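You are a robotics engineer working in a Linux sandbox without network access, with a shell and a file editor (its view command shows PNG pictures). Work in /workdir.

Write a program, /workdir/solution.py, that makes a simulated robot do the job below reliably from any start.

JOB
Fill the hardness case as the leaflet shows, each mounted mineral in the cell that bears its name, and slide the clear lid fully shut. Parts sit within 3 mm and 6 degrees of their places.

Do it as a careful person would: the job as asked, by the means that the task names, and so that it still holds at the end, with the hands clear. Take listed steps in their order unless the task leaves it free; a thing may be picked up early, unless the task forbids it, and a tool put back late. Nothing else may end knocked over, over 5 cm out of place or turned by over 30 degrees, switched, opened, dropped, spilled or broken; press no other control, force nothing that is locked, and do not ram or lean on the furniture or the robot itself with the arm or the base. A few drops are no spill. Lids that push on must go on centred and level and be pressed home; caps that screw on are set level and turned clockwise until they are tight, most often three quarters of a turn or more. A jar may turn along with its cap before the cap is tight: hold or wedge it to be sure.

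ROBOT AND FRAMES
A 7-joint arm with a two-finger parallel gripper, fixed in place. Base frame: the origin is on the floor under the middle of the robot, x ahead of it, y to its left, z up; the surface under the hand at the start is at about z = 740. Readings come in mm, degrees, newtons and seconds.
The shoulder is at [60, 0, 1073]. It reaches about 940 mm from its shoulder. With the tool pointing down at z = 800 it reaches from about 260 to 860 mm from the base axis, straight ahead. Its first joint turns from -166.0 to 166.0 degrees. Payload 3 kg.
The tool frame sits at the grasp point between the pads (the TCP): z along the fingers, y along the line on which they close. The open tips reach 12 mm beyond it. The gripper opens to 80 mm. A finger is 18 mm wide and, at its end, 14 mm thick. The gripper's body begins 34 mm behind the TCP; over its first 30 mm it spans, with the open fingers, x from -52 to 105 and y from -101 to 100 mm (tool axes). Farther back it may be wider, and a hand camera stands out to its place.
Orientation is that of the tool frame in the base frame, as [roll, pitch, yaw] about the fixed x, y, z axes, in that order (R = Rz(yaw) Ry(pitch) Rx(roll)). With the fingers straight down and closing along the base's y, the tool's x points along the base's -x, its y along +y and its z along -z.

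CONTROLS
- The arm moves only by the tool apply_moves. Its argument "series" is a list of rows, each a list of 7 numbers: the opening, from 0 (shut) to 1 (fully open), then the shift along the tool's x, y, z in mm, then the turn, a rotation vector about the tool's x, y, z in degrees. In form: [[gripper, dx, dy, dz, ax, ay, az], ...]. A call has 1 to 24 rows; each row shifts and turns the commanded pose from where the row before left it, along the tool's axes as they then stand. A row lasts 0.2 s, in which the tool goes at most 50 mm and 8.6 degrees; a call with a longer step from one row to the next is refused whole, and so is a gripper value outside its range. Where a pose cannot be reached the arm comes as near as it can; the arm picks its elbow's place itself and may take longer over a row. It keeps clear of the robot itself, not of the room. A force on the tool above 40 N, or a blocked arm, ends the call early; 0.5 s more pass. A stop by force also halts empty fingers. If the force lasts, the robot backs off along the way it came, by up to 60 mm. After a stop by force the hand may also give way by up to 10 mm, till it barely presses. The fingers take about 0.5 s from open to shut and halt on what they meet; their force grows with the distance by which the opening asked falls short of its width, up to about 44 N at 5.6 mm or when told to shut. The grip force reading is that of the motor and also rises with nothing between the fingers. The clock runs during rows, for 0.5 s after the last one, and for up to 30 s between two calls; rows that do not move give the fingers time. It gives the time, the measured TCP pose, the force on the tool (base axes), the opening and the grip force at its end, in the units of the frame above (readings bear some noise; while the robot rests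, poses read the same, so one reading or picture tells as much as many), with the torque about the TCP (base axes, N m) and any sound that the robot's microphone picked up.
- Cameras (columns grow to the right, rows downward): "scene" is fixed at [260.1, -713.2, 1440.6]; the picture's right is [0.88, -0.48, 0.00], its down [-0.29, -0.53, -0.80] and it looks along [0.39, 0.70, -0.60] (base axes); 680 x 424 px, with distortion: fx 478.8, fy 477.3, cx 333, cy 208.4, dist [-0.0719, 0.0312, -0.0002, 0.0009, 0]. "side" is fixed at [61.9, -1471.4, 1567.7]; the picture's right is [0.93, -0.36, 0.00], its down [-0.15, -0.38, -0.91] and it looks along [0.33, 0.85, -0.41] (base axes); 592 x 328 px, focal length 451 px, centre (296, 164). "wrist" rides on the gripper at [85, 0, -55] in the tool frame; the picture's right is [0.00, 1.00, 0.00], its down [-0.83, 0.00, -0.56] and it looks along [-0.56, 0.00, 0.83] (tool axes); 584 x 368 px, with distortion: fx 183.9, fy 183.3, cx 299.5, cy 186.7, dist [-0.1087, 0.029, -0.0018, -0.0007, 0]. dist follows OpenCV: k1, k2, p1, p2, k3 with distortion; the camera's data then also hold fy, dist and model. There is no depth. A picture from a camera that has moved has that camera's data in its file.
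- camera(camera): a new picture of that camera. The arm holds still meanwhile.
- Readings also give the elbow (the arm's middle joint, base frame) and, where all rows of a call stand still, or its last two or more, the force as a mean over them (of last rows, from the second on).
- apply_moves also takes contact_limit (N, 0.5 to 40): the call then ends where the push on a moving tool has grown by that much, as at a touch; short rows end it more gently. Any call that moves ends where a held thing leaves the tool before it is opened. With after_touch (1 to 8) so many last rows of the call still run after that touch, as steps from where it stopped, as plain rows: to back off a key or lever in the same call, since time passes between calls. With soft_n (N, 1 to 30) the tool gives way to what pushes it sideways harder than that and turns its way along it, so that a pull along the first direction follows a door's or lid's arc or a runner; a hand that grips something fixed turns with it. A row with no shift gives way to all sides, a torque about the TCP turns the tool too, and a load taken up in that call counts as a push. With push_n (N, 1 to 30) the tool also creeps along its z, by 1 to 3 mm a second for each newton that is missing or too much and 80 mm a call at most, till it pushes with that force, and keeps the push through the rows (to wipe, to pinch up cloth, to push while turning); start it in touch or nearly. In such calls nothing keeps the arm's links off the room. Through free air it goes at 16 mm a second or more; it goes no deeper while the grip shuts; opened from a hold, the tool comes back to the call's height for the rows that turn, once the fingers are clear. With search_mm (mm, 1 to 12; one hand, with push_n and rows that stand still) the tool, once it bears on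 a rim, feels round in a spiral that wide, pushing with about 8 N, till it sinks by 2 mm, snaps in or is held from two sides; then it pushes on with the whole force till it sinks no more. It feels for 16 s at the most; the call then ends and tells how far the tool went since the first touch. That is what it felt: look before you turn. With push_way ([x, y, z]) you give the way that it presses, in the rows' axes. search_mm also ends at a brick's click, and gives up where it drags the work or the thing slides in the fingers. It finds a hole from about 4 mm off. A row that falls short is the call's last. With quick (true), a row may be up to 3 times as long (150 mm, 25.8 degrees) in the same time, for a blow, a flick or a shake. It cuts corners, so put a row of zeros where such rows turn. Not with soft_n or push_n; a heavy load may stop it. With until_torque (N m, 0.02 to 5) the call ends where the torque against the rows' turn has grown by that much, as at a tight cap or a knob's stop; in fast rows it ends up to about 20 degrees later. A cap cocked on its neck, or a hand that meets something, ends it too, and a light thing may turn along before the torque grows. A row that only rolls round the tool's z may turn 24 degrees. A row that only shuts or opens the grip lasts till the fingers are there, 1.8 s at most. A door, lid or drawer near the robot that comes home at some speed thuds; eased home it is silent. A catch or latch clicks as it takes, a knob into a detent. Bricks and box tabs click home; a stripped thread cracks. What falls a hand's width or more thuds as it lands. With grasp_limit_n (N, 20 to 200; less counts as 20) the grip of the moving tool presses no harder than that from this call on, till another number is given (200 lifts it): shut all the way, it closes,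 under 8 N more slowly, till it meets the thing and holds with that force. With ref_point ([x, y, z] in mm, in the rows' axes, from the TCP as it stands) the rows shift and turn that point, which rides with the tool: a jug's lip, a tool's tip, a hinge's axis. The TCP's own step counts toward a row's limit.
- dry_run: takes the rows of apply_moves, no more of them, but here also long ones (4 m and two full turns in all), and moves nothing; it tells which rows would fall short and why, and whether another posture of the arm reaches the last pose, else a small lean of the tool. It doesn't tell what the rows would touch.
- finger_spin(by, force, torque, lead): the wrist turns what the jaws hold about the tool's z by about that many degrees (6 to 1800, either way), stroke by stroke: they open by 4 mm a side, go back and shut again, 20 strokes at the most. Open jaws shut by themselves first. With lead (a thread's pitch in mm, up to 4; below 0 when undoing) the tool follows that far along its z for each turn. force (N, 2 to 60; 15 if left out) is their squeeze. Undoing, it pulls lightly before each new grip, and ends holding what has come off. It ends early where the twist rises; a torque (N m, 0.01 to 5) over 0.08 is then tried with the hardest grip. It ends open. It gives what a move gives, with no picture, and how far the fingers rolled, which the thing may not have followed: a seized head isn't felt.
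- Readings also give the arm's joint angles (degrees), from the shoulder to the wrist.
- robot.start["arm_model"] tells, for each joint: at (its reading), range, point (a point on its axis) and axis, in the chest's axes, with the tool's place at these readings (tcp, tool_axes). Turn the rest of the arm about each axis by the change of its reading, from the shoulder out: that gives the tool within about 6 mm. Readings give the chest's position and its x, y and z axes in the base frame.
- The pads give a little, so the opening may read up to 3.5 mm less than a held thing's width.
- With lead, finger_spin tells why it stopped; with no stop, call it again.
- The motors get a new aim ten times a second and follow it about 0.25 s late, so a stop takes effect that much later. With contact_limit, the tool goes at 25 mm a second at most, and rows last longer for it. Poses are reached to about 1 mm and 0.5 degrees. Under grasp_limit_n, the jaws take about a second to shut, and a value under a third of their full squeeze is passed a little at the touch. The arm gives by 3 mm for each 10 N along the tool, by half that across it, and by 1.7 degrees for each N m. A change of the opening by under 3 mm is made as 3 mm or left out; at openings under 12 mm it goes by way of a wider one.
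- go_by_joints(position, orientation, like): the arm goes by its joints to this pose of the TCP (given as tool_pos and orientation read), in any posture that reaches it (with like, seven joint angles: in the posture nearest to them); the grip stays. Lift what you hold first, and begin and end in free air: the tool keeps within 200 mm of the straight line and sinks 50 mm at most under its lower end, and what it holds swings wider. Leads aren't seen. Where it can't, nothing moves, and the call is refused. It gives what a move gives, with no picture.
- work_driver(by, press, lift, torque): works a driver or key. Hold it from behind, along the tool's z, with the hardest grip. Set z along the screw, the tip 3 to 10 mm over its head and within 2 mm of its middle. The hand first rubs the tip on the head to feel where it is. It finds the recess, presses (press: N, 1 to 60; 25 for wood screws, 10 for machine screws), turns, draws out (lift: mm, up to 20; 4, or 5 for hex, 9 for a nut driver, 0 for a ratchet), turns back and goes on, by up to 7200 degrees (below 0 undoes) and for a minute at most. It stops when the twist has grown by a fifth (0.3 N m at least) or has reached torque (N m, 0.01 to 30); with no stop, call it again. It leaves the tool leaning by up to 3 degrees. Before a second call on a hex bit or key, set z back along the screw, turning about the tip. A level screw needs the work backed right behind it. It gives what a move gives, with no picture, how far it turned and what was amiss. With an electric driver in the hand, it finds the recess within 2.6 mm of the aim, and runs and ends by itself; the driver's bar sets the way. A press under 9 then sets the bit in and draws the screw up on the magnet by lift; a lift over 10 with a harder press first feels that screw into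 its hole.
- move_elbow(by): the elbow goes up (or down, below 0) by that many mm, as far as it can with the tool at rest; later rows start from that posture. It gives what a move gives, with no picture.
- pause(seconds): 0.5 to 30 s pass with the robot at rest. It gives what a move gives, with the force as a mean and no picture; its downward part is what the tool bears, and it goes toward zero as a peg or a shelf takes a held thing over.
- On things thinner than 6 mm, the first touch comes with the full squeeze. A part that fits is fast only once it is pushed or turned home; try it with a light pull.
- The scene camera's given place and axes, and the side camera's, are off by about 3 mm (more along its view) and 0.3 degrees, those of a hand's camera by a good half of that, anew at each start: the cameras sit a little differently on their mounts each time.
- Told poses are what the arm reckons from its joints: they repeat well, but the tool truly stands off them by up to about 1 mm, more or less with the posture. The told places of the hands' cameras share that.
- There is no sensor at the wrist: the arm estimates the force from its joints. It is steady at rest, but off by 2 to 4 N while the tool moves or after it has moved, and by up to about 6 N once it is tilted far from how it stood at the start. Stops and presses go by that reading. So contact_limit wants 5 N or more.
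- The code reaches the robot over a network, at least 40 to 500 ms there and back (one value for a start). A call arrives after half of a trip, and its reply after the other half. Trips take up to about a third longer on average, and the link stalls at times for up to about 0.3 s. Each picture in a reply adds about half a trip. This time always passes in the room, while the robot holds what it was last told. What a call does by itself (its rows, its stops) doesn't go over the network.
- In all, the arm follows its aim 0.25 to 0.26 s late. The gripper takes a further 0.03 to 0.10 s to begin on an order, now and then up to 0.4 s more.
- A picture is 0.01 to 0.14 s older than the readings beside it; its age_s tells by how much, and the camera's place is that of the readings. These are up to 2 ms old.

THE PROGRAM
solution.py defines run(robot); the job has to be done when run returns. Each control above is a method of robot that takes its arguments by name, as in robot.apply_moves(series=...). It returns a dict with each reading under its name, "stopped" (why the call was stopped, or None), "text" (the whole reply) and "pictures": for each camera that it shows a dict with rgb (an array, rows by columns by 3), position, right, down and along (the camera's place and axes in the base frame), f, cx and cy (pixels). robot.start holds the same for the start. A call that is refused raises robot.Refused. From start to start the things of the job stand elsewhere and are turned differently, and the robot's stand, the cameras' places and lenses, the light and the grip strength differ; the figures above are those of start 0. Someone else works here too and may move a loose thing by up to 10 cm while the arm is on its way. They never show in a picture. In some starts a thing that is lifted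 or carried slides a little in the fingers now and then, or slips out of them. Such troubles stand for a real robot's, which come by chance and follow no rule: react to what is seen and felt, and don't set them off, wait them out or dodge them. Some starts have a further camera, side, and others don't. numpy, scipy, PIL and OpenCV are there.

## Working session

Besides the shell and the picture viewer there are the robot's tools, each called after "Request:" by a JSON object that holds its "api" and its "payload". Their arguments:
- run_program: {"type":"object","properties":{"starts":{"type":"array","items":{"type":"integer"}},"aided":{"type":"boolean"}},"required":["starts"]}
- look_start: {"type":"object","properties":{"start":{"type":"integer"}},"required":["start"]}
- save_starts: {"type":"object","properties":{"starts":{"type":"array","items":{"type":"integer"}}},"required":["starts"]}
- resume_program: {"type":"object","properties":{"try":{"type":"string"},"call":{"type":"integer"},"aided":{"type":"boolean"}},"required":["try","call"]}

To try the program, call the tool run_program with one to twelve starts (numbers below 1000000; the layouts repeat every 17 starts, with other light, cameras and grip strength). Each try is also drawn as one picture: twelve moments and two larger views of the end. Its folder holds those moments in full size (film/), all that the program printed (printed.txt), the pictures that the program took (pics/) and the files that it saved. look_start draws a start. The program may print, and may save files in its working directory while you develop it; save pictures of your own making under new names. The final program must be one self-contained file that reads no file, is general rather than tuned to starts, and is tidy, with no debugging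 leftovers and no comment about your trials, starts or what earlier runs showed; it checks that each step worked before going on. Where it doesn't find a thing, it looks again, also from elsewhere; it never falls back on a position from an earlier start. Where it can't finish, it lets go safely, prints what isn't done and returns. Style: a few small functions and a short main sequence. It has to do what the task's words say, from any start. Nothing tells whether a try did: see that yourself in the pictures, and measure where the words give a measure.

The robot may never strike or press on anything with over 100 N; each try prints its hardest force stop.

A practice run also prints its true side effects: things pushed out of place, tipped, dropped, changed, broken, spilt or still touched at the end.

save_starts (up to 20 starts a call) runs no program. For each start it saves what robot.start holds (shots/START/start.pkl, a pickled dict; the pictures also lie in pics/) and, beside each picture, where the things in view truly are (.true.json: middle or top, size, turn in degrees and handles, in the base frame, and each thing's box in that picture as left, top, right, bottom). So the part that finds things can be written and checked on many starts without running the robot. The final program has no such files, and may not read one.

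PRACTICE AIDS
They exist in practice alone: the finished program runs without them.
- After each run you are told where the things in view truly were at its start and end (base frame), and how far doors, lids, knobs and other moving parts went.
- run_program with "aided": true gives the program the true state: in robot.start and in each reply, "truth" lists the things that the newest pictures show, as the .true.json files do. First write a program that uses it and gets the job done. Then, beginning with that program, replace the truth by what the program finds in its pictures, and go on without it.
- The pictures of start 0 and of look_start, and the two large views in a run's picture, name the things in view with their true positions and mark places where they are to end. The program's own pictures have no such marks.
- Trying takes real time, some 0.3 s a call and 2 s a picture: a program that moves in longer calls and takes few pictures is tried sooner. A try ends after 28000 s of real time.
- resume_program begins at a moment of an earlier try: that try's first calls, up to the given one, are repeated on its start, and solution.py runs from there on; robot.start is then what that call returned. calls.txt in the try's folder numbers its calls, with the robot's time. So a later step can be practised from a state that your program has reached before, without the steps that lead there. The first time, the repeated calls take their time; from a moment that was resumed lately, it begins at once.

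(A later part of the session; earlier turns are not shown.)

```bash
cd /workdir/d && wc -l *.py && cat main.py
```

```text
   23 dl.py
   27 drops.py
  882 main.py
    7 s1.py
   53 s2.py
   10 s3.py
   18 s4.py
   43 s5.py
   26 s6.py
   72 tail.py
 1161 total
"""Fills the hardness case with the nine mounted minerals and slides its clear lid shut.

Things are found by laying edge models over the wrist camera's pictures. Poses are 4 x 4 matrices (mm, degrees).
The hand's frame sits at the TCP with z up the fingers and x pointing away from the camera. The case's frame lies
on the table under its middle, with x toward the first row and the lid's slot at -y. A mount's frame is at the
middle of its block, the lid's on its pane under the knob, with x the way it slides.
"""
import itertools

import cv2
import numpy as np
from numpy.linalg import inv, norm
from scipy import ndimage
from scipy.optimize import least_squares
from scipy.spatial.transform import Rotation

TABLE = 740.
TRAVEL = TABLE + 102
SHOULDER = np.array([60, 0, 1073.])
EYE = np.array([-85, 0, 55.])
GREY, WOOD, GREEN = np.array([[1 / 3, 1 / 3, 1 / 3], [1.5, 0, -1.5], [-1, 2, -1]])

# Each mineral's colour against its white block (log red/green, log blue/green, log green), in the order of the cells.
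TINTS = {'talc': (-.13, -.16, -.19), 'gypsum': (.01, 0, -.09), 'calcite': (.40, -.77, -.45),
         'fluorite': (.32, .69, -1.15), 'apatite': (-.74, .08, -.54), 'orthoclase': (.28, -.06, -.42),
         'quartz': (.13, -.11, -.88), 'topaz': (.09, -.74, -.15), 'corundum': (.88, .22, -1.3)}
CELLS = {name: (58 * (1 - i // 3), 58 * (1 - i % 3), 20) for i, name in enumerate(TINTS)}
# Row by row as on the leaflet; the outer cells come first, as the hand leans over the middle to clear the walls.
ORDER = sorted(CELLS, key=lambda name: (-CELLS[name][0], CELLS[name][1] == 0))
LEANS = {58: 7, 0: 2, -58: -4}
BLOCK_WIDTH, KNOB_WIDTH, BLOCK_OPENING = 33, 23.5, 40
LID_SHUT, LID_LEVEL = -4, 57.2


class Setback(Exception):
    """A step didn't work out."""


def check(condition, trouble):
    if not condition:
        raise Setback(trouble)


# ---------------------------------------------------------------- geometry

def frame(x=0., y=0., z=0., yaw=0., pitch=0., roll=0.):
    pose = np.eye(4)
    pose[:3, :3] = Rotation.from_euler('xyz', [roll, pitch, yaw], degrees=True).as_matrix()
    pose[:3, 3] = x, y, z
    return pose


def from_step(step):
    pose = frame(*step[:3])
    pose[:3, :3] = Rotation.from_rotvec(step[3:], degrees=True).as_matrix()
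    return pose


def to_step(pose):
    return np.r_[pose[:3, 3], Rotation.from_matrix(pose[:3, :3]).as_rotvec(degrees=True)]


def apply(pose, points):
    return np.asarray(points, float) @ pose[:3, :3].T + pose[:3, 3]


def raised(pose, height):
    """The pose, lifted to at least that height."""
    return frame(z=max(0, height - pose[2, 3])) @ pose


def heading(pose):
    return np.degrees(np.arctan2(pose[1, 0], pose[0, 0]))


def bearing(pose):
    return np.degrees(np.arctan2(pose[1, 3], pose[0, 3] - SHOULDER[0]))


def tilt(pose):
    return np.degrees(np.arccos(np.clip(pose[2, 2], -1, 1)))


def apart(a, b):
    return norm(a[:3, 3] - b[:3, 3])


def boxes(pose, spans):
    """Solids from spans (x0, x1, y0, y1, z0, z1) in a frame."""
    into = inv(pose)
    return [(into, np.array(span[0::2], float), np.array(span[1::2], float)) for span in spans]


def hidden(eye, points, solids):
    covered = np.zeros(points.shape[:-1], bool)
    for into, low, high in solids:
        start = apply(into, eye)
        way = apply(into, points) - start + 1e-9
        a, b = (low - start) / way, (high - start) / way
        enter, leave = np.minimum(a, b).max(-1), np.maximum(a, b).min(-1)
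        covered |= (enter < leave) & (enter < 1) & (leave > 0)
    return covered


def clearance(points, solids):
    """The least distance from the points to the solids, below zero inside one."""
    into, low, high = map(np.array, zip(*solids))
    local = points @ into[:, :3, :3].transpose(0, 2, 1) + into[:, None, :3, 3]
    beyond = np.maximum(low[:, None] - local, local - high[:, None])
    return (norm(np.maximum(beyond, 0), axis=-1) + np.minimum(beyond.max(-1), 0)).min()


# ---------------------------------------------------------------- shapes

def edge(a, b, dark=(0, 0, 0), spacing=4., channel=GREY):
    """Samples of an edge: place, extent, the side that is darker (zero for either) and the colour mix to see it in."""
    a, b = np.array(a, float), np.array(b, float)
    count = max(1, round(norm(b - a) / spacing))
    points = a + (np.arange(count)[:, None] + .5) / count * (b - a)
    return np.stack(np.broadcast_arrays(points, (b - a) / count, np.array(dark, float), channel), 1)


def outline(x0, x1, y0, y1, z, dark=1, spacing=4., channel=GREY):
    """A level rectangle that is darker outside (1), inside (-1) or on either side (0)."""
    return np.vstack([edge((x, y0, z), (x, y1, z), (out, 0, 0), spacing, channel) for x, out in ((x0, -dark), (x1, dark))] +
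                     [edge((x0, y, z), (x1, y, z), (0, out, 0), spacing, channel) for y, out in ((y0, -dark), (y1, dark))])


def turned(edges, yaw):
    return np.concatenate([apply(frame(yaw=yaw), edges[:, :3]), edges[:, 3:]], 1)


def all_round(times, *edges):
    return np.vstack([turned(np.vstack(edges), 360 * k / times) for k in range(times)])


def ring(radius, z):
    return all_round(24, edge((radius, -1.5, z), (radius, 1.5, z), (1, 0, 0), 3, WOOD))


FLIP = frame(pitch=180)
WALLS = [(-108, -100.7, -108, 108, 1, 62.5), (100.7, 108, -108, 108, 1, 62.5),
         (-108, 108, 100.7, 108, 1, 62.5), (-108, 108, -108, -100.7, 1, 52.5), (-108, 108, -108, 108, 1, 15)]
BLOCK_BODY = [(-16.7, 16.7, -16.7, 16.7, -9.7, 9.2), (-12, 12, -12, 12, 9, 23)]
MOUNT_ROOM = [(-17.5, 17.5, -17.5, 17.5, -10, 10), (-14, 14, -14, 14, 10, 26)]
KNOB_BODY = [(-8, 8, -8, 8, 0, 17), (-10.5, 10.5, -4, 4, 0, 17), (-4, 4, -10.5, 10.5, 0, 17)]

LABELS = np.vstack([outline(x + 19.5, x + 31, y - 26.7, y + 26.7, 16) for x, y, _ in CELLS.values()])
BLOCK_OUTLINE = all_round(4, edge((17, 17, -8), (17, 17, 8), (.7, .7, 0), 8),
                          *(edge((17, -15, 9.75 * up), (17, 15, 9.75 * up), (.7, 0, .7 * up), 7.5) for up in (-1, 1)))
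KNOB_TOP = ring(12, 17.6)
LEAFLET_FOOT = edge((0, -210, 1), (0, 210, 1), (-1, 0, 0))

# A model is a thing's edges and the boxes with which it hides them.
CASE = np.vstack([LABELS, outline(-100, 100, -100, 100, 16, -1)] +
                 [edge((x, -85, 62.7), (x, 95, 62.7)) for x in (-108.7, -100, 100, 108.7)] +
                 [edge((-95, y, z), (95, y, z)) for y, z in ((108.7, 62.7), (100, 62.7), (-100, 52.8), (-108.7, 52.8))]), WALLS
BOARD = np.vstack([outline(-130, 130, -125, 125, 12, 1, 4, WOOD), outline(-125, 125, -120, 120, 12, -1, 4, WOOD)]), []
MOUNT = all_round(4, edge((17, -17, 9.5), (17, 17, 9.5), (1, 0, 0), 3), edge((17, -17, -10), (17, 17, -10), spacing=3),
                  edge((17, 17, -9), (17, 17, 9), spacing=3), edge((17, -13, 6.5), (17, 13, 6.5), (0, 0, -1), 6),
                  edge((17, -13, -1.7), (17, 13, -1.7), (0, 0, 1), 6)), BLOCK_BODY
HELD_MOUNT = np.vstack([edge((-17, -17, -10), (-17, 17, -10), (0, 0, -1), 2), edge((17, -17, 10), (17, 17, 10), (1, 0, 0), 2)] +
                       [edge((-17, y, -9), (-17, y, 9), (0, y, 0), 2) for y in (-17, 17)] +
                       [edge((-16, y, 10), (16, y, 10), (0, y, 0), 2) for y in (-17, 17)]), BLOCK_BODY
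KNOB = np.vstack([KNOB_TOP, ring(11.4, -.3)]), KNOB_BODY
PANE = outline(-103.75, 103.75, -103.75, 103.75, -.5, 1, 10, GREEN), KNOB_BODY


# Points on the blank parts of a block's faces, with each face's normal, and points within its mineral.
BLOCK_FACES = [(turn[:3, 0], apply(turn, [(17, y, z) for y in (-13, -6.5, 0, 6.5, 13) for z in (-7, -4.5)]))
               for turn in (frame(yaw=yaw) for yaw in range(0, 360, 90))]
BLOCK_FACES += [((0, 0, -1), [(x, y, -10) for x in (-13, -4, 4, 13) for y in (-13, -4, 4, 13)]),
                ((0, 0, 1), [(x * a, y * b, 9.5) for x in (-1, 1) for y in (-1, 1) for a, b in ((14, 14), (14.5, 11), (11, 14.5))])]
STONE = [(r * np.cos(a), r * np.sin(a), 15) for r in (2, 4.5, 7) for a in np.radians(np.arange(0, 360, 30))]


def yaws(first, last, step):
    return [frame(yaw=yaw) for yaw in np.arange(first, last + .1, step)]


def tumbles(*tilts):
    """The ways a block can lie at these tilts, about 15 degrees apart."""
    return [frame(yaw=yaw, pitch=pitch) @ spin for pitch in tilts for spin in yaws(0, 75, 15)
            for yaw in np.arange(0, 360, 15 / np.sin(np.radians(pitch)))]


def hand_spans(opening):
    """Boxes round the parts of the hand that the camera sees."""
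    spans = [(-21, 25, -102, 102, 33, 100)]
    for inner, outer, low, high in ((-1, 17, -13, 7), (2, 22, 7, 17), (8, 28, 17, 34)):
        inner, outer = opening / 2 + inner, opening / 2 + outer
        spans += [(-11, 11, inner, outer, low, high), (-11, 11, -outer, -inner, low, high)]
    return spans


def hand_skin(opening):
    """Points on the fingers, the gripper's body and the camera."""
    heights = np.arange(-12, 34, 4)
    section = [(0, -12), (5, -12), (10, -12), *zip(np.interp(heights, (-12, 8, 24), (14.5, 17, 26.4)), heights)]
    fingers = [(x, side * (opening / 2 + y), z) for x in (-9, -3, 3, 9) for side in (-1, 1) for y, z in section]
    body = [(x, y, z) for x, z in ((-25, 46), (-18, 34), (0, 34), (18, 34), (25, 46)) for y in np.arange(-102, 103, 6)]
    profile = ((30, 47), (41, 47), (52, 47), (52, 84), (-60, 62), (-80, 56), (-95, 50), (-101, 58), (-107, 68), (-107, 90))
    return np.array(fingers + body + [(x, y, z) for x, z in profile for y in (-15, -5, 5, 15)], float)


# ---------------------------------------------------------------- seeing

class View:
    """A picture from the wrist camera, with the hand's pose at the time."""

    def __init__(self, picture, hand, opening, camera_error):
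        self.picture, self.hand = picture, hand
        self.rgb = cv2.GaussianBlur(picture['rgb'].astype(np.float32), (0, 0), .6)
        self.told = frame(*picture['position'])
        self.told[:3, :3] = Rotation.from_matrix(np.c_[picture['right'], picture['down'], picture['along']]).as_matrix()
        self.pose = self.told @ camera_error
        self.cover = boxes(hand, hand_spans(opening + 3))

    def pixels(self, points):
        lens = self.picture
        local = apply(inv(self.pose), points)
        x, y = np.moveaxis(local[..., :2] / np.maximum(local[..., 2:], 1), -1, 0)
        k1, k2, p1, p2, k3 = lens.get('dist', np.zeros(5))
        r = x * x + y * y
        gain = 1 + r * (k1 + r * (k2 + r * k3))
        x, y = x * gain + 2 * p1 * x * y + p2 * (r + 2 * x * x), y * gain + p1 * (r + 2 * y * y) + 2 * p2 * x * y
        return np.stack([lens['f'] * x + lens['cx'], lens.get('fy', lens['f']) * y + lens['cy']], -1) - .5

    def sees(self, points, solids=()):
        pixels = self.pixels(points)
        inside = ((pixels > 3) & (pixels < np.array(self.rgb.shape[1::-1]) - 4)).all(-1)
        return inside & ~hidden(self.pose[:3, 3], points, self.cover + list(solids))

    def colours(self, pixels):
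        grid = pixels.reshape(-1, pixels.shape[-2], 2).astype(np.float32)
        return cv2.remap(self.rgb, grid, None, cv2.INTER_LINEAR, borderMode=cv2.BORDER_REPLICATE).reshape(*pixels.shape[:-1], 3)


def edge_profiles(view, edges, pose, solids, offsets, faint):
    """How edge-like the picture is across each visible sample, and how a change of pose shifts the sample."""
    edges = edges[view.sees(apply(pose, edges[:, 0]), solids)]
    if not len(edges):
        return np.zeros((0, len(offsets))), np.zeros((0, 6))
    points, extent, dark, channel = edges.transpose(1, 0, 2)
    pixels = view.pixels(apply(pose, points))
    along = view.pixels(apply(pose, points + extent / 2)) - view.pixels(apply(pose, points - extent / 2))
    across = along[:, ::-1] * [1, -1] / (norm(along, axis=1, keepdims=True) + 1e-9)
    slope = np.stack([((view.pixels(apply(pose, points + .1 * axis)) - pixels) * across).sum(-1) * 10 for axis in np.eye(3)], -1)
    strip = np.arange(offsets[0] - 1, offsets[-1] + 1.1, .5)[:, None] * across[:, None]
    rgb = np.mean([view.colours((pixels + k * along)[:, None] + strip) for k in (-.4, -.2, 0, .2, .4)], 0)
    fall = (rgb[:, :-4] - rgb[:, 4:]) / (rgb.mean((1, 2), keepdims=True) + 20)
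    side = np.sign((slope * dark).sum(-1))[:, None]
    strength = np.where(side == 0, np.sqrt((fall ** 2).mean(-1)), np.maximum((fall * channel[:, None]).sum(-1) * side, 0))
    ridge = np.maximum(strength - .85 * cv2.dilate(strength, np.ones((1, 5))), 0) / .15
    ridge[:, [0, -1]] = 0
    return ridge / (strength + faint), np.c_[slope, np.radians(np.cross(points, slope))]


def fit(model, guess, views, spread, solids=(), faint=.06):
    """The pose about `spread` from the guess that lays a model on the pictures, and the share of its edges seen there."""
    pose, spread = guess, np.array(spread, float)
    draws = np.random.default_rng(0).uniform(-1, 1, (1500, 6)) * spread * np.linspace(0, 1, 1500)[:, None] ** .3
    for reach in (24, 4, 3):
        offsets = np.arange(-reach, reach + .1, .5)
        found = [edge_profiles(view, model[0], pose, boxes(pose, model[1]) + list(solids), offsets, faint) for view in views]
        profile, slope = map(np.vstack, zip(*found))
        if len(profile) < 12:
            return guess, 0.
        step, so_far = np.zeros(6), to_step(inv(guess) @ pose)
        if pose is guess:
            hits = np.clip((slope @ draws.T + reach) * 2 + .5, 0, len(offsets) - 1).astype(int)
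            step = draws[np.take_along_axis(cv2.GaussianBlur(profile, (13, 1), 2.5), hits, 1).sum(0).argmax()]
        for width in (2, 1.5, 1.2, 1, 1, 1)[0 if pose is guess else 2:]:
            weight = profile * np.exp(-.5 * ((offsets - (slope @ step)[:, None]) / width) ** 2)
            mass = weight.sum(1)
            aim, trust = weight @ offsets / (mass + 1e-9), mass ** 2 / (mass ** 2 + .5)
            step = np.linalg.solve(slope.T * trust @ slope + np.diag(4 / spread ** 2), slope.T * trust @ aim - 4 * so_far / spread ** 2)
        pose = pose @ from_step(step)
    return pose, trust.mean()


def best(fits):
    return max(fits, key=lambda found: found[1])


def shading(views, grid, channel, solids, faint):
    """At each point of a grid, the way in which the pictures grow darker; the nearer cameras count for more."""
    falls, weights = 0, 1e-6
    for view in views:
        rgb = view.colours(view.pixels(grid))
        fall = -np.array(np.gradient(ndimage.gaussian_filter(rgb @ channel, (.6, .6, 0))))
        fall /= ndimage.uniform_filter(rgb.mean(-1), (5, 5, 1)) + 20
        coarse = grid[::3, ::3, ::3]
        weight = view.sees(coarse, solids) * (300 / norm(coarse - view.pose[:3, 3], axis=-1)) ** 4
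        weight = np.kron(weight, np.ones((3, 3, 3)))[tuple(map(slice, grid.shape[:3]))]
        falls, weights = falls + fall / (norm(fall, axis=0) + faint) * weight, weights + weight
    return np.moveaxis(falls / weights, 3, 1).astype(np.float32)


def scan(edges, views, centre, size, heights, turns, solids=(), count=1, cell=2., faint=.05):
< truncated lines 313-573 >
...--------------------- the mounts

def choose(options, obstacles):
    """Of (cost, hand pose) pairs, the cheapest that is in reach and has room, with that room in mm."""
    skin, chosen = hand_skin(BLOCK_OPENING), (np.inf, None, -np.inf)
    for cost, hand in sorted(options, key=lambda option: option[0]):
        if cost > chosen[0]:
            break
        if reachable(hand) and reachable(raised(hand, TRAVEL)):
            room = clearance(apply(hand, skin), obstacles)
            cost += 12 * max(0, 3 - room) + 200 * max(0, .5 - room)
            if cost < chosen[0]:
                chosen = cost, hand, room
    return chosen[1:]


def plan_grip(scene, name):
    """The hand's pose for gripping two sides of a mount's block, as nearly from its top as can be."""
    options = []
    for turn, pitch, roll in itertools.product(range(0, 360, 90), range(-180, 180, 6), (0, -6, 6, -12, 12)):
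        hand = scene.loose[name] @ frame(yaw=turn) @ frame(pitch=pitch) @ frame(roll=roll)
        if tilt(hand) < 45:
            cost = 25 * (pitch != 0) + .7 * abs(pitch) + 2.5 * abs(roll) + abs(twist(hand) - 35) / 10
            options += [(cost + 2 * abs(shift) + 4 * abs(height - 12), hand @ frame(shift, 0, height))
                        for shift in (0, -4, 4, -8, 8) for height in (12, 15 if abs(pitch) < 40 else 7)]
    return choose(options, scene.obstacles(name))


def pick(scene, name):
    """Takes a last look at a mount, grips and lifts it."""
    arm = scene.arm
    hand, room = plan_grip(scene, name)
    check(room > -1, f'the fingers have no room at the {name}')
    held = inv(hand) @ scene.loose[name]
    arm.opening = 80
    arm.travel(hand)
    view, solids = arm.picture(), scene.solids(name)
    pose, support = fit(MOUNT, scene.loose[name], [view], (5, 5, 3, 3, 3, 6), solids)
    check(support > .42 and identify(pose, [view], solids) in (name, None), f'the {name} is not where it was')
    scene.loose[name] = pose
    hand = pose @ inv(held)
    arm.opening = BLOCK_OPENING
    arm.go(raised(hand, TRAVEL))
    check(arm.move(hand, 5, contact_limit=8) or apart(arm.pose, hand) < 3, f'the fingers met something on the way to the {name}')
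    held = inv(arm.pose) @ pose
    arm.grip(0)
    check(arm.holds(BLOCK_WIDTH), f'the fingers missed the {name}')
    del scene.loose[name]
    square = frame(yaw=90 * round(np.degrees(np.arctan2(-held[1, 0], held[1, 1])) / -90))
    held = held @ inv(square)
    scene.carried = name, frame(held[0, 3], 0, held[2, 3], pitch=np.degrees(np.arctan2(held[0, 2], held[2, 2])))
    arm.rise()


def measure_held(scene, view):
    """The carried mount's pose in the hand, where it may have slid."""
    name, held = scene.carried
    pose, support = fit(HELD_MOUNT, view.hand @ held, [view], (2, 1.5, 10, .3, 1, .3), scene.solids())
    if support > .4:
        scene.carried = name, inv(view.hand) @ pose
    return scene.carried[1]


def line_up(scene, target):
    """Brings the carried mount to a pose in the case's frame, by a picture of both; False if the case has gone."""
    arm = scene.arm
    for _ in range(3):
        arm.go(scene.case @ target @ inv(scene.carried[1]), 12)
        view = arm.picture()
        held = measure_held(scene, view)
        if not scene.track_case([view], boxes(view.hand @ held, MOUNT_ROOM)):
            return False
        if apart(view.hand @ held, scene.case @ target) < 2.5:
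            return True
    return False


def place(scene):
    """Lowers the carried mount into its cell and lets go once it has sunk to the floor."""
    arm, name = scene.arm, scene.carried[0]
    x, y, z = CELLS[name]
    lean = LEANS[y]
    floor = z + 17 * abs(np.sin(np.radians(lean)))
    for dx, dy in ((0, 0), (0, 0), (.9, 0), (-.9, 0), (0, .9), (0, -.9), (.9, .9), (-.9, -.9), (.9, -.9), (-.9, .9)):
        def target(height, aside=0.):
            return frame(x + dx, y + dy + aside, floor + height, roll=lean)

        if arm.aim[2, 3] > TRAVEL - 5:
            arm.travel(scene.case @ target(0) @ inv(scene.carried[1]))
        if not (line_up(scene, target(TRAVEL - TABLE - 12 - floor)) and line_up(scene, target(32))):
            scene.find_case()
            continue
        for height, aside in ((14, lean / 8), (8, lean / 8), (2.5, lean / 8), (-.5, 0)):
            arm.aim = arm.pose
            if not arm.move(scene.case @ target(height, aside) @ inv(scene.carried[1]), 6 if height > 10 else 2, contact_limit=6):
                break
        check(arm.holds(BLOCK_WIDTH), f'the {name} slipped out')
        if (inv(scene.case) @ arm.pose @ scene.carried[1])[2, 3] < floor + 2.2:
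            scene.carried = None
            arm.release(BLOCK_OPENING - 1)
            return
        arm.go(frame(z=12) @ arm.aim, 6)
    raise Setback(f'the {name} does not go into its cell')


def free_spots(scene):
    """Level places in easy reach, on the board or beside it, with room round them."""
    others = scene.solids()
    for x, y in itertools.product(range(-170, 91, 20), range(-90, 171, 20)):
        beyond = max(abs(x) - 127, abs(y) - 122)
        spot = scene.board @ frame(x, y, 9 * (beyond < 0))
        room = clearance(apply(spot, [(0, 0, 12)]), others)
        if abs(beyond) > 32 and room > 32 and 440 < norm(spot[:2, 3]) < 740:
            yield max(0, 70 - room) + apart(spot, scene.arm.pose) / 20, spot


def set_aside(scene):
    """Puts the carried mount down on a free spot, as upright as the hand can hold it."""
    arm, (name, held) = scene.arm, scene.carried
    corners = list(itertools.product((-17, 17), (-17, 17), (-10, 10))) + list(itertools.product((-9, 9), (-9, 9), (24,)))
    options = []
    for cost, spot in sorted(free_spots(scene), key=lambda option: option[0])[:12]:
        for turn, pitch in itertools.product(range(-90, 181, 30), range(-44, 45, 4)):
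            hand = frame(yaw=bearing(spot) + turn, pitch=pitch)
            mount = hand @ held
            hand[:3, 3] = spot[:3, 3] - (*mount[:2, 3], apply(mount, corners)[:, 2].min())
            options.append((cost + 2 * tilt(mount) + abs(turn) / 15, hand))
    hand, room = choose(options, scene.obstacles())
    check(room > -1, f'there is no room to put the {name} down')
    arm.travel(hand)
    arm.move(frame(z=20) @ hand, 5, contact_limit=6) and arm.move(frame(z=-3) @ hand, 2, contact_limit=6)
    scene.carried = None
    arm.release(BLOCK_OPENING + 6)
    return hand @ held


def seat(scene, name):
    """Gets one mount into its cell, wherever it turns up on the way."""
    arm, last_seen = scene.arm, scene.loose.get(name, scene.cell(name))
    for _ in range(8):
        try:
            if name not in scene.loose:
                scene.find_mount(name, last_seen)
            last_seen = scene.loose[name]
            pick(scene, name)
            if tilt(scene.carried[1]) > 4:
                last_seen = set_aside(scene)
                continue
            place(scene)
            last_seen = scene.cell(name)
            views = [scene.look(last_seen, turn, 70, 160) for turn in (0, 70)]
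            if not scene.track_case(views):
                scene.find_case()
            check(scene.is_seated(name, views), f'the {name} does not sit in its cell')
            scene.seated.add(name)
            return
        except Setback as trouble:
            print(f'Trying again: {trouble}')
            if scene.carried:
                last_seen = set_aside(scene) if arm.holds(BLOCK_WIDTH) else arm.pose
            scene.carried = None
            scene.loose.pop(name, None)
            arm.release(BLOCK_OPENING)
    raise Setback(f'the {name} could not be seated')


def fill_case(scene):
    """Seats the mounts in order, and goes over them again until a look at the whole case finds them all in place."""
    for _ in range(3):
        for name in ORDER:
            if name not in scene.seated:
                seat(scene, name)
        scene.find_case()
        views = [scene.look(scene.case, turn, 60, 180, 10) for turn in (-60, 0, 90)]
        if scene.track_case(views):
            scene.seated = {name for name in ORDER if scene.is_seated(name, views)}
            if len(scene.seated) == len(ORDER):
                return
    raise Setback('not all the mounts stay in their cells')


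# ---------------------------------------------------------------- the lid

def fit_lid(knob, views, solids):
    """The pane round a knob, up to a quarter turn, or None."""
    knob, support = fit(KNOB, knob, views, (8, 8, 10, .1, .1, .1), solids, .15)
    if support < .45:
        return None
    for leans in ([(0, 0)], itertools.product((-12, 0, 12), repeat=2)):
        starts = [knob @ frame(z=9, pitch=pitch, roll=roll) @ frame(z=-9, yaw=yaw) for pitch, roll in leans for yaw in range(0, 90, 9)]
        lid, support = best(fit(PANE, start, views, (1, 1, 1, 7, 7, 6), solids, .03) for start in starts)
        if support > .25:
            return fit((np.vstack([PANE[0], KNOB[0]]), KNOB_BODY), lid, views, (2, 2, 2, 2, 2, 2), solids, .03)[0]
    return None


def orient_lid(scene, lid, views):
    """Turns the lid's frame so that x is the way it slides, which the bevels at its corners tell."""
    corners = list(itertools.product((-1, 1), repeat=2))
    for corner in sorted(corners, key=lambda corner: norm(apply(lid, (*np.multiply(corner, 100), 0))[:2])):
        evidence, weight = np.sum([bevel_evidence(view, lid, each) for view in views for each in corners], 0)
        if abs(evidence) > 4 * np.sqrt(weight):
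            break
        inward = heading(lid) + np.degrees(np.arctan2(-corner[1], -corner[0])) - bearing(lid)
        views = views + [scene.look(lid, np.clip((inward + 135) % 360 - 135, -100, 190), 135, lid[2, 3] - TABLE + 135)]
    evidence, _ = np.sum([bevel_evidence(view, lid, each) for view in views for each in corners], 0)
    return lid if evidence > 0 else lid @ frame(yaw=90)


def find_lid(scene, last_seen):
    solids = scene.mounts()
    for place in [last_seen] + [scene.case @ frame(x, y) for x, y in ((0, -300), (-80, -420), (0, -120), (0, 300))]:
        view = scene.look(place, 0, 110, 290, 15)
        knobs = [scan(KNOB_TOP, [view], place, (220, 220), TABLE + z, [0], solids, faint=.15)[0] for z in (5, 20, 38, 57, 67)]
        knob, score = best(knobs)
        if score > .3:
            views = [scene.look(knob, turn, 85, knob[2, 3] - TABLE + 160) for turn in (-60, 0, 60)]
            knob, _ = best(scan(KNOB_TOP, views, knob, (60, 60), TABLE + z, [0], solids, faint=.15)[0] for z in range(4, 75, 7))
            lid = fit_lid(knob, views, solids)
            if lid is not None:
                return lid, views
    raise Setback('the lid is not in sight')


def in_slot(scene, lid):
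    x, y, z = (inv(scene.case) @ lid)[:3, 3]
    return abs(x) < 5 and y > -190 and abs(z - LID_LEVEL + 2) < 5 and abs((heading(lid) - heading(scene.case) + 45) % 90 - 45) < 5


def grip_lid(scene, lid):
    """Takes a last look at the knob and grips it, with the camera facing the way the lid slides."""
    arm = scene.arm
    hand = min((lid @ frame(z=14.5, yaw=turn) for turn in (0, 180)), key=lambda hand: abs(coordinates(hand)[3] - 80))
    arm.opening = 60
    arm.travel(raised(hand, hand[2, 3] + 50))
    knob, support = fit(KNOB, hand @ frame(z=-14.5), [arm.picture()], (4, 4, .3, .1, .1, .1), faint=.15)
    check(support > .45, 'the lid is not where it was')
    hand = knob @ frame(z=14.5)
    arm.opening = 44
    check(arm.move(hand, 5, contact_limit=8) or apart(arm.pose, hand) < 2, 'the fingers met something on the way to the knob')
    held = inv(arm.pose) @ knob
    arm.grip(0)
    check(arm.holds(KNOB_WIDTH), 'the fingers missed the knob')
    scene.carried = 'lid', frame(held[0, 3], 0, held[2, 3])


def knob_in_hand(view, guess):
    knob, support = fit(KNOB, view.hand @ guess, [view], (.5, .5, 10, .1, .1, .1), faint=.15)
    check(support > .35, 'the knob is not seen between the fingers')
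    return inv(view.hand) @ knob


def slide_lid(scene, stages):
    """Takes the held lid through stages (y, height over the slot), checking at each on the grip and on the case."""
    arm, gripped = scene.arm, scene.carried[1]
    seen = knob_in_hand(arm.picture(), gripped)
    for y, height in stages:
        for _ in range(3):
            target, before = frame(0, y, LID_LEVEL + height, 90), scene.case
            hand = scene.case @ target @ inv(scene.carried[1])
            if height > 20:
                arm.travel(hand)
            else:
                check(arm.move(hand, 5, contact_limit=14), arm.reply['stopped'] or 'the slot is out of reach')
            check(arm.holds(KNOB_WIDTH), 'the lid slipped out')
            view = arm.picture()
            slid = knob_in_hand(view, seen)[2, 3] - seen[2, 3]
            scene.carried = 'lid', frame(z=slid) @ gripped
            check(scene.track_case([view], boxes(view.hand @ scene.carried[1], KNOB_BODY)), 'the case has moved')
            off = (inv(scene.case @ target) @ view.hand @ scene.carried[1])[:3, 3]
            if (abs(off) < (5, 2, 1.5 if height < 20 else 20)).all():
                break


def lid_is_shut(scene):
    views = [scene.look(scene.case, turn, 70, 200, 5) for turn in (90, 0)]
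    shut = scene.case @ frame(0, LID_SHUT, LID_LEVEL)
    if not scene.track_case(views, boxes(shut, KNOB_BODY)):
        return False
    knob, support = fit(KNOB, shut, views, (4, 4, 5, .1, .1, .1), faint=.15)
    off = (inv(scene.case) @ knob)[:3, 3] - (0, LID_SHUT, LID_LEVEL)
    return support > .4 and (abs(off) < (2.5, 1.5, 2.5)).all()


def shut_lid(scene):
    arm, lid = scene.arm, scene.case @ frame(0, -300)
    for _ in range(5):
        try:
            lid, views = find_lid(scene, lid)
            if in_slot(scene, lid):
                start = (inv(scene.case) @ lid)[1, 3]
                lid = lid @ frame(yaw=90 * round((heading(scene.case) + 90 - heading(lid)) / 90))
                stages = [(y, .2) for y in (-170, -90) if y > start]
            else:
                lid = orient_lid(scene, lid, views)
                stages = [(-245, 30), (-222, 2.4), (-199, 2.4), (-186, .8), (-165, .2), (-90, .2)]
            grip_lid(scene, lid)
            slide_lid(scene, stages + [(LID_SHUT + 3, .2)])
            scene.carried = None
            arm.release(50)
            lid = scene.case
            check(lid_is_shut(scene), 'the lid is not fully shut')
            return
        except Setback as trouble:
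            print(f'Trying again: {trouble}')
            raise
    raise Setback('the lid could not be shut')


def run(robot):
    arm = Arm(robot)
    scene = Scene(arm)
    try:
        scene.find_case()
        scene.calibrate()
        scene.find_board()
        scene.survey(scene.board, 260, 230)
        fill_case(scene)
        shut_lid(scene)
        print('Done: all nine minerals sit in their cells and the lid is shut.')
    except Setback as trouble:
        print(f'Not done: {trouble}')
```

```bash
cd /workdir/d && cat tail.py && cat build.sh && cat dl.py && cat drops.py && cat s5.py && cat s6.py
```

```text
# ======== dev tail
import pickle as _pk, functools as _ft, traceback as _tb
np.set_printoptions(suppress=True, linewidth=200, precision=1)
_LOG = []; _TXT = open('dev.txt', 'w'); _T = {}; _S = {}
def _w(*a): print('%6.1f' % _S['arm'].reply['time'] if 'arm' in _S else '', *a, file=_TXT, flush=True)
def _c(P): return np.r_[P[:3, 3], Rotation.from_matrix(P[:3, :3]).as_euler('xyz', degrees=True)[::-1]].round(1)
def _tr(n):
    t = _T.get(n) or _T.get('mounted ' + n)
    return t and (t['centre'][:2], t['foot_top_z'], t['yaw'], t['tilt'])
_print = print
def print(*a, **k):
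    _print(*a, **k)
    if 'file' not in k: _w('PRINT', *a)
class _Robot:
    def __init__(s, r): s.r = r; s.start = r.start; s.Refused = r.Refused; s.n = 0
    def __getattr__(s, k):
        def call(**kw):
            out = getattr(s.r, k)(**kw); s.n += 1
            for t in out.get('truth') or []: _T[t['name']] = t
            if out.get('stopped'): _w('   stop', s.n, out['stopped'][:60], out['tool_pos'], out['contact_force'], out['opening'])
            return out
        return call
_pic = Arm.picture
def _picture(s):
    _S['arm'] = s; v = _pic(s); v.id = len(_LOG)
    ok, png = cv2.imencode('.png', v.picture['rgb'])
    _LOG.append(dict(pic={**v.picture, 'rgb': png}, hand=v.hand, opening=s.reply['opening'], err=s.camera_error, truth=dict(_T), call=s.robot.n,
                     stack=[f.name for f in _tb.extract_stack() if not f.name.startswith(('_', '<'))][-5:]))
    return v
Arm.picture = _picture
_fit = fit
_NM = {id(globals()[n]): n for n in ('CASE', 'BOARD', 'MOUNT', 'HELD_MOUNT', 'KNOB', 'PANE')}
def fit(model, guess, views, spread, *a, **k):
    P, s = _fit(model, guess, views, spread, *a, **k)
    who = _tb.extract_stack()[-2].name
    if who not in ('survey',) and not (_NM.get(id(model)) == 'PANE' and s < .25):
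        _w('   fit', who, _NM.get(id(model)), [v.id for v in views], _c(P), 'd', to_step(inv(guess) @ P), '%.2f' % s)
    return P, s
def _wrap(owner, name, after):
    get, put = (owner.get, owner.__setitem__) if isinstance(owner, dict) else (lambda n: getattr(owner, n), lambda n, f: setattr(owner, n, f))
    f = get(name)
    if f is None: return
    def g(*a, **k):
        r = f(*a, **k); _w(name, *after(r, *a, **k)); return r
    put(name, g)
_G = globals()
_wrap(Scene, 'find_case', lambda r, s, *a: (_c(s.case), _tr('hardness case')))
_wrap(Scene, 'calibrate', lambda r, s: (to_step(s.arm.camera_error).round(2), _c(s.case), _tr('hardness case')))
_wrap(Scene, 'find_board', lambda r, s: (_c(s.board), _tr('mineral board'), _c(s.leaflet), _tr('hardness case leaflet')))
_wrap(Scene, 'survey', lambda r, s, *a: ('\n' + '\n'.join('          %s %s %s' % (n, _c(P), _tr(n)) for n, P in s.loose.items()),))
_wrap(Scene, 'is_seated', lambda r, s, n, v: (n, r, _c(s.cell(n))[:2], _tr(n)))
_wrap(_G, 'plan_grip', lambda r, s, n: (n, r[0] is not None and (_c(r[0]), _c(inv(s.loose[n]) @ r[0])), round(r[1], 1), _tr(n)))
_wrap(_G, 'pick', lambda r, s, n: (n, _c(s.carried[1]), _c(s.arm.pose), _tr(n)))
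_wrap(_G, 'measure_held', lambda r, s, v: (_c(r), _c(v.hand @ r), _tr(s.carried[0])))
_wrap(_G, 'set_aside', lambda r, s: (_c(r),))
_wrap(_G, 'find_lid', lambda r, s, *a: (_c(r[0]), _tr('sliding lid')))
_wrap(_G, 'orient_lid', lambda r, s, *a: (_c(r), _tr('sliding lid')))
_wrap(_G, 'slide_lid', lambda r, s, *a: (_tr('sliding lid'), _tr('hardness case')))
_wrap(_G, 'lid_is_shut', lambda r, s: (r, _tr('sliding lid'), _tr('hardness case')))
_mv = Arm.move
def _move(s, goal, step=40, **o):
    _S['arm'] = s; r = _mv(s, goal, step, **o)
    if o or not r: _w('   move', s.robot.n, r, _c(goal), 'miss', (s.pose - goal)[:3, 3], s.reply['contact_force'])
    return r
Arm.move = _move
_run = run
def run(robot):
    try: _run(_Robot(robot))
    except Exception: _w(_tb.format_exc()); raise
    finally: _pk.dump(_LOG, open('log.pkl', 'wb'))
#!/bin/bash
cd /workdir/d; cat main.py tail.py "$@" > ../solution.py; python -m py_compile ../solution.py && echo built; rm -rf ../__pycache__
import pickle,glob,sys
sys.path.insert(0,'/workdir/w')
from main import *
from ds import sheet
np.set_printoptions(suppress=True,linewidth=200,precision=1)
def load(run):
    L=pickle.load(open(f'/workdir/runs/{run}/log.pkl','rb'))
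    return L
def V(e):
    return View({**e['pic'],'rgb':cv2.imdecode(e['pic']['rgb'],1)},e['hand'],e['opening'],e['err'])
def C(P): return np.r_[P[:3,3],Rotation.from_matrix(P[:3,:3]).as_euler('xyz',degrees=True)[::-1]].round(1)
def drops(pat='010_*'):
    for d in sorted(glob.glob('/workdir/runs/'+pat)):
        L=load(d.split('/')[-1])
        for e in L:
            if 'drop' in e: yield d.split('/')[-1],e['drop'],e['truth'],[V(L[i]) for i in e['drop']['ids']]
def crop(v,p,items=(),k=3,r=45):
    im=cv2.resize(v.picture['rgb'],None,fx=k,fy=k,interpolation=cv2.INTER_CUBIC)
    for model,pose in items:
        P=apply(pose,model[0][:,0]); ok=v.sees(P,boxes(pose,model[1]))
        for (u,w) in ((v.pixels(P)+.5)*k-.5)[ok]: cv2.circle(im,(int(u*16),int(w*16)),14,(0,255,0),-1,cv2.LINE_AA,4)
    c=(v.pixels(np.array(p,float))+.5)*k
    return cv2.getRectSubPix(im,(2*r*k,2*r*k),(float(c[0]),float(c[1])))[::-1,::-1]

def run(robot):
    robot = _Robot(robot); arm = Arm(robot); scene = Scene(arm); rng = np.random.default_rng(int(abs(robot.start['pictures']['scene']['position'][0] * 10)))
    def true(n):
        t = _T['mounted ' + n]; return frame(*t['centre'][:2], t['foot_top_z'][0] + 10, t['yaw']), t
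    try:
        scene.find_case(); scene.calibrate(); scene.find_board(); scene.survey(scene.board, 260, 230)
        for k, name in enumerate(ORDER):
            try:
                P, t = true(name)
                if t['tilt'] > 3: continue
                scene.loose[name] = P
                pick(scene, name)
                kind = rng.choice(['mount', 'wall', 'case', 'tilted'])
                others = [n for n in scene.loose if norm(scene.loose[n][:2, 3]) < 760]
                if kind == 'mount' and others: at = scene.loose[rng.choice(others)] @ frame(*rng.uniform(-18, 18, 2))
                elif kind == 'wall': at = scene.case @ frame(rng.uniform(-80, 60), 104 + rng.uniform(-20, 20))
                elif kind == 'case': at = scene.case @ frame(rng.uniform(-65, 65), rng.uniform(-60, 80))
                else: at = scene.board @ frame(rng.uniform(-150, 30), rng.uniform(-100, 130))
                hand = frame(*at[:2, 3], TRAVEL, rng.uniform(-40, 100), rng.uniform(20, 44) if kind == 'tilted' else 0)
                arm.travel(hand); arm.grip(60); scene.carried = None; arm.move(arm.aim)
                views = [scene.look(hand, turn, 85, 190, 12) for turn in (-75, 0, 75, 150)]
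                _LOG[-1]['drop'] = dict(name=name, kind=kind, at=hand, case=scene.case, board=scene.board, ids=[v.id for v in views])
                _w('DROP', name, kind, _tr(name))
            except Setback as e:
                _w('setback', e); scene.carried = None; arm.release(50)
    finally: _pk.dump(_LOG, open('log.pkl', 'wb'))
from s2 import *
def mk(top,bot,ver):
    return all_round(4, edge((17, -17, 9.5), (17, 17, 9.5), top, 3), edge((17, -17, -10), (17, 17, -10),bot, spacing=3),
                  edge((17, 17, -9), (17, 17, 9),ver, spacing=3), edge((17, -13, 6.5), (17, 13, 6.5), (0, 0, -1), 6),
                  edge((17, -13, -1.7), (17, 13, -1.7), (0, 0, 1), 6)), BLOCK_BODY
O=(0,0,0); M=mk(O,O,O)
SIDE=[(17,y,z) for y in(-13,-6.5,0,6.5,13) for z in(-7,-4.5)]
FACES=[(apply(frame(yaw=a),(1,0,0)),apply(frame(yaw=a),SIDE)) for a in(0,90,180,270)]+[((0,0,-1),[(x,y,-10) for x in(-13,-4,4,13) for y in(-13,-4,4,13)]),
   ((0,0,1),[(x * a, y * b, 9.5) for x in (-1, 1) for y in (-1, 1) for a, b in ((14, 14), (14.5, 11), (11, 14.5))])]
STONE=[(r * np.cos(a), r * np.sin(a), 15) for r in (2, 4.5, 7) for a in np.radians(np.arange(0, 360, 30))]
def sample(views,points,solids,normal=None):
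    out=[np.zeros((0,3))]
    for v in views:
        way=v.pose[:3,3]-points[0]
        if normal is None or way@normal>.25*norm(way):
            out.append(np.log(v.colours(v.pixels(points))+5)[v.sees(points,solids)])
    return np.vstack(out)
def inspect(pose,views,solids):
    own=boxes(pose,BLOCK_BODY); plain=[]; white=None
    for normal,points in sorted(FACES,key=lambda f:pose[2,:3]@f[0]):
        c=sample(views,apply(pose,points),own+solids,pose[:3,:3]@normal)
        if len(c)>3:
            white=np.median(c,0); plain+=list((abs(c-white).max(1)<.17)&(np.ptp(white)<.45))
    stone=sample(views,apply(pose,STONE),own[:1]+solids)
    if white is None: return 0,None,9,0
    if len(stone)<24: return np.mean(plain),'?',0,white
    r,g,b=np.median(stone,0)-white
    misses = {name: norm((np.array([r-g,b-g,g]) - tint) * [1, 1, .35]) for name, tint in TINTS.items()}
    name=min(misses,key=misses.get)
    return np.mean(plain),name,misses[name],white
if __name__=='__main__':
  R=pickle.load(open('cand.pkl','rb')); part=int(sys.argv[1])
  for k,(run,d,T,vs) in enumerate(drops()):
    if (run,d['name']) not in R or k%2!=part: continue
    t=T['mounted '+d['name']]; c=R[run,d['name']]; sol=boxes(d['case'],WALLS); t0=time.time()
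    ms=np.array([m['centre'] for n,m in T.items() if n[:7]=='mounted' and n[8:]!=d['name']])
    res=[]
    for P,s in [x for x in c if norm(ms-x[0][:3,3],axis=1).min()>16][:5]:
        fs=[fit(M,fit(M,frame(z=dz)@P@frame(roll=fl),vs,(5,5,5,14,14,14),sol)[0],vs,(3,3,3,8,8,8),sol) for fl in(0,180) for dz in(0,-7)]
        fs=[(Q,sup,inspect(Q,vs,sol)) for Q,sup in fs]
        res.append(max(fs,key=lambda f:f[1]*f[2][0]))
    res.sort(key=lambda f:-f[1]*f[2][0]); Q,sup,ins=res[0]
    print(run[9:],d['name'],t['tilt'],'->',round(tilt(Q)),'miss',round(norm(apply(Q,(0,0,7))-t['centre'])),'sup %.2f plain %.2f %s %.2f'%(sup,*ins[:3]),np.round(np.exp(ins[3])),'| next',['%.2f %.2f %s %.2f'%(f[1],*f[2][:3]) for f in res[1:3]],flush=True)
from dl import *; import time
from s5 import M
part=int(sys.argv[1]); st={0:[],1:[]}
for d in sorted(glob.glob('/workdir/runs/009*')+glob.glob('/workdir/runs/010*'))[part::2]:
    L=load(d.split('/')[-1]); T=L[11]['truth']; c=T['hardness case']; case=frame(*c['centre'][:2],740,c['yaw']+90); b=T['mineral board']; board=frame(*b['centre'][:2],740,b['yaw']+90)
    t0=time.time(); r=scan(LABELS,[V(L[0])],frame(650,0),(260,320),(0,0),yaws(-45,45,3),count=3); t1=time.time()
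    vs=[V(L[6]),V(L[7])]; sol=boxes(case,WALLS)
    r2=scan(BOARD[0],vs,case@frame(30,250),(320,320),(0,0),yaws(-30,30,2),sol,count=2); t2=time.time()
    r3=scan(LEAFLET_FOOT,vs,case@frame(270),(160,500),(0,0),yaws(-15,15,1.5),sol,cell=3); lf=T.get('hardness case leaflet',dict(centre=[0,0],yaw=0))
    f=lambda r,T:[(round(float(s),2),to_step(inv(T)@P)[[0,1,5]].round().tolist()) for P,s in r]
    print(d[-7:],f(r,case),round(t1-t0,1),f(r2,board),round(t2-t1,1),f(r3,frame(*lf['centre'][:2],740,lf['yaw']+90)))
    vs=[V(e) for e in L[8:12]]; t0=time.time()
    r=scan(BLOCK_OUTLINE,vs,board,(260,260),(8,29),yaws(0,80,10),sol,14,3); t1=time.time()
    ms={n[8:]:m for n,m in T.items() if n[:7]=='mounted'}; tr=[];fa=[]
    for P,s in r:
        n=min(ms,key=lambda n:norm(P[:2,3]-ms[n]['centre'][:2])); true=norm(P[:2,3]-ms[n]['centre'][:2])<10
        (tr if true else fa).append(round(float(s),2))
        near = sorted(vs, key=lambda view: apart(view.pose, P))[:3]
        for k,mod in enumerate((MOUNT,M)):
            Q,sup=fit(mod,P,near,(4,4,6,6,6,6),sol); pl,nm=inspect(Q,near,sol)
            st[k].append((true,sup,pl,tilt(Q),Q[2,3]-ms[n]['foot_top_z'][0]-10,nm==n,nm is None))
    print('    ',len(tr),tr,fa,round(t1-t0,1))
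for k in st:
    a=np.array(st[k],float); t=a[a[:,0]==1]; f=a[a[:,0]==0]
    np.set_printoptions(precision=2)
    print(k,'true sup',np.percentile(t[:,1],[0,5,50]),'plain',np.percentile(t[:,2],[0,5,50]),'prod',np.sort(t[:,1]*t[:,2])[:3],'tilt',np.percentile(t[:,3],[50,95,100]),'z',t[:,4].mean().round(2),t[:,4].std().round(2),'id',t[:,5].mean(),t[:,6].mean(),'false sup',np.sort(f[:,1])[-3:],np.sort(f[:,1]*f[:,2])[-3:])
```

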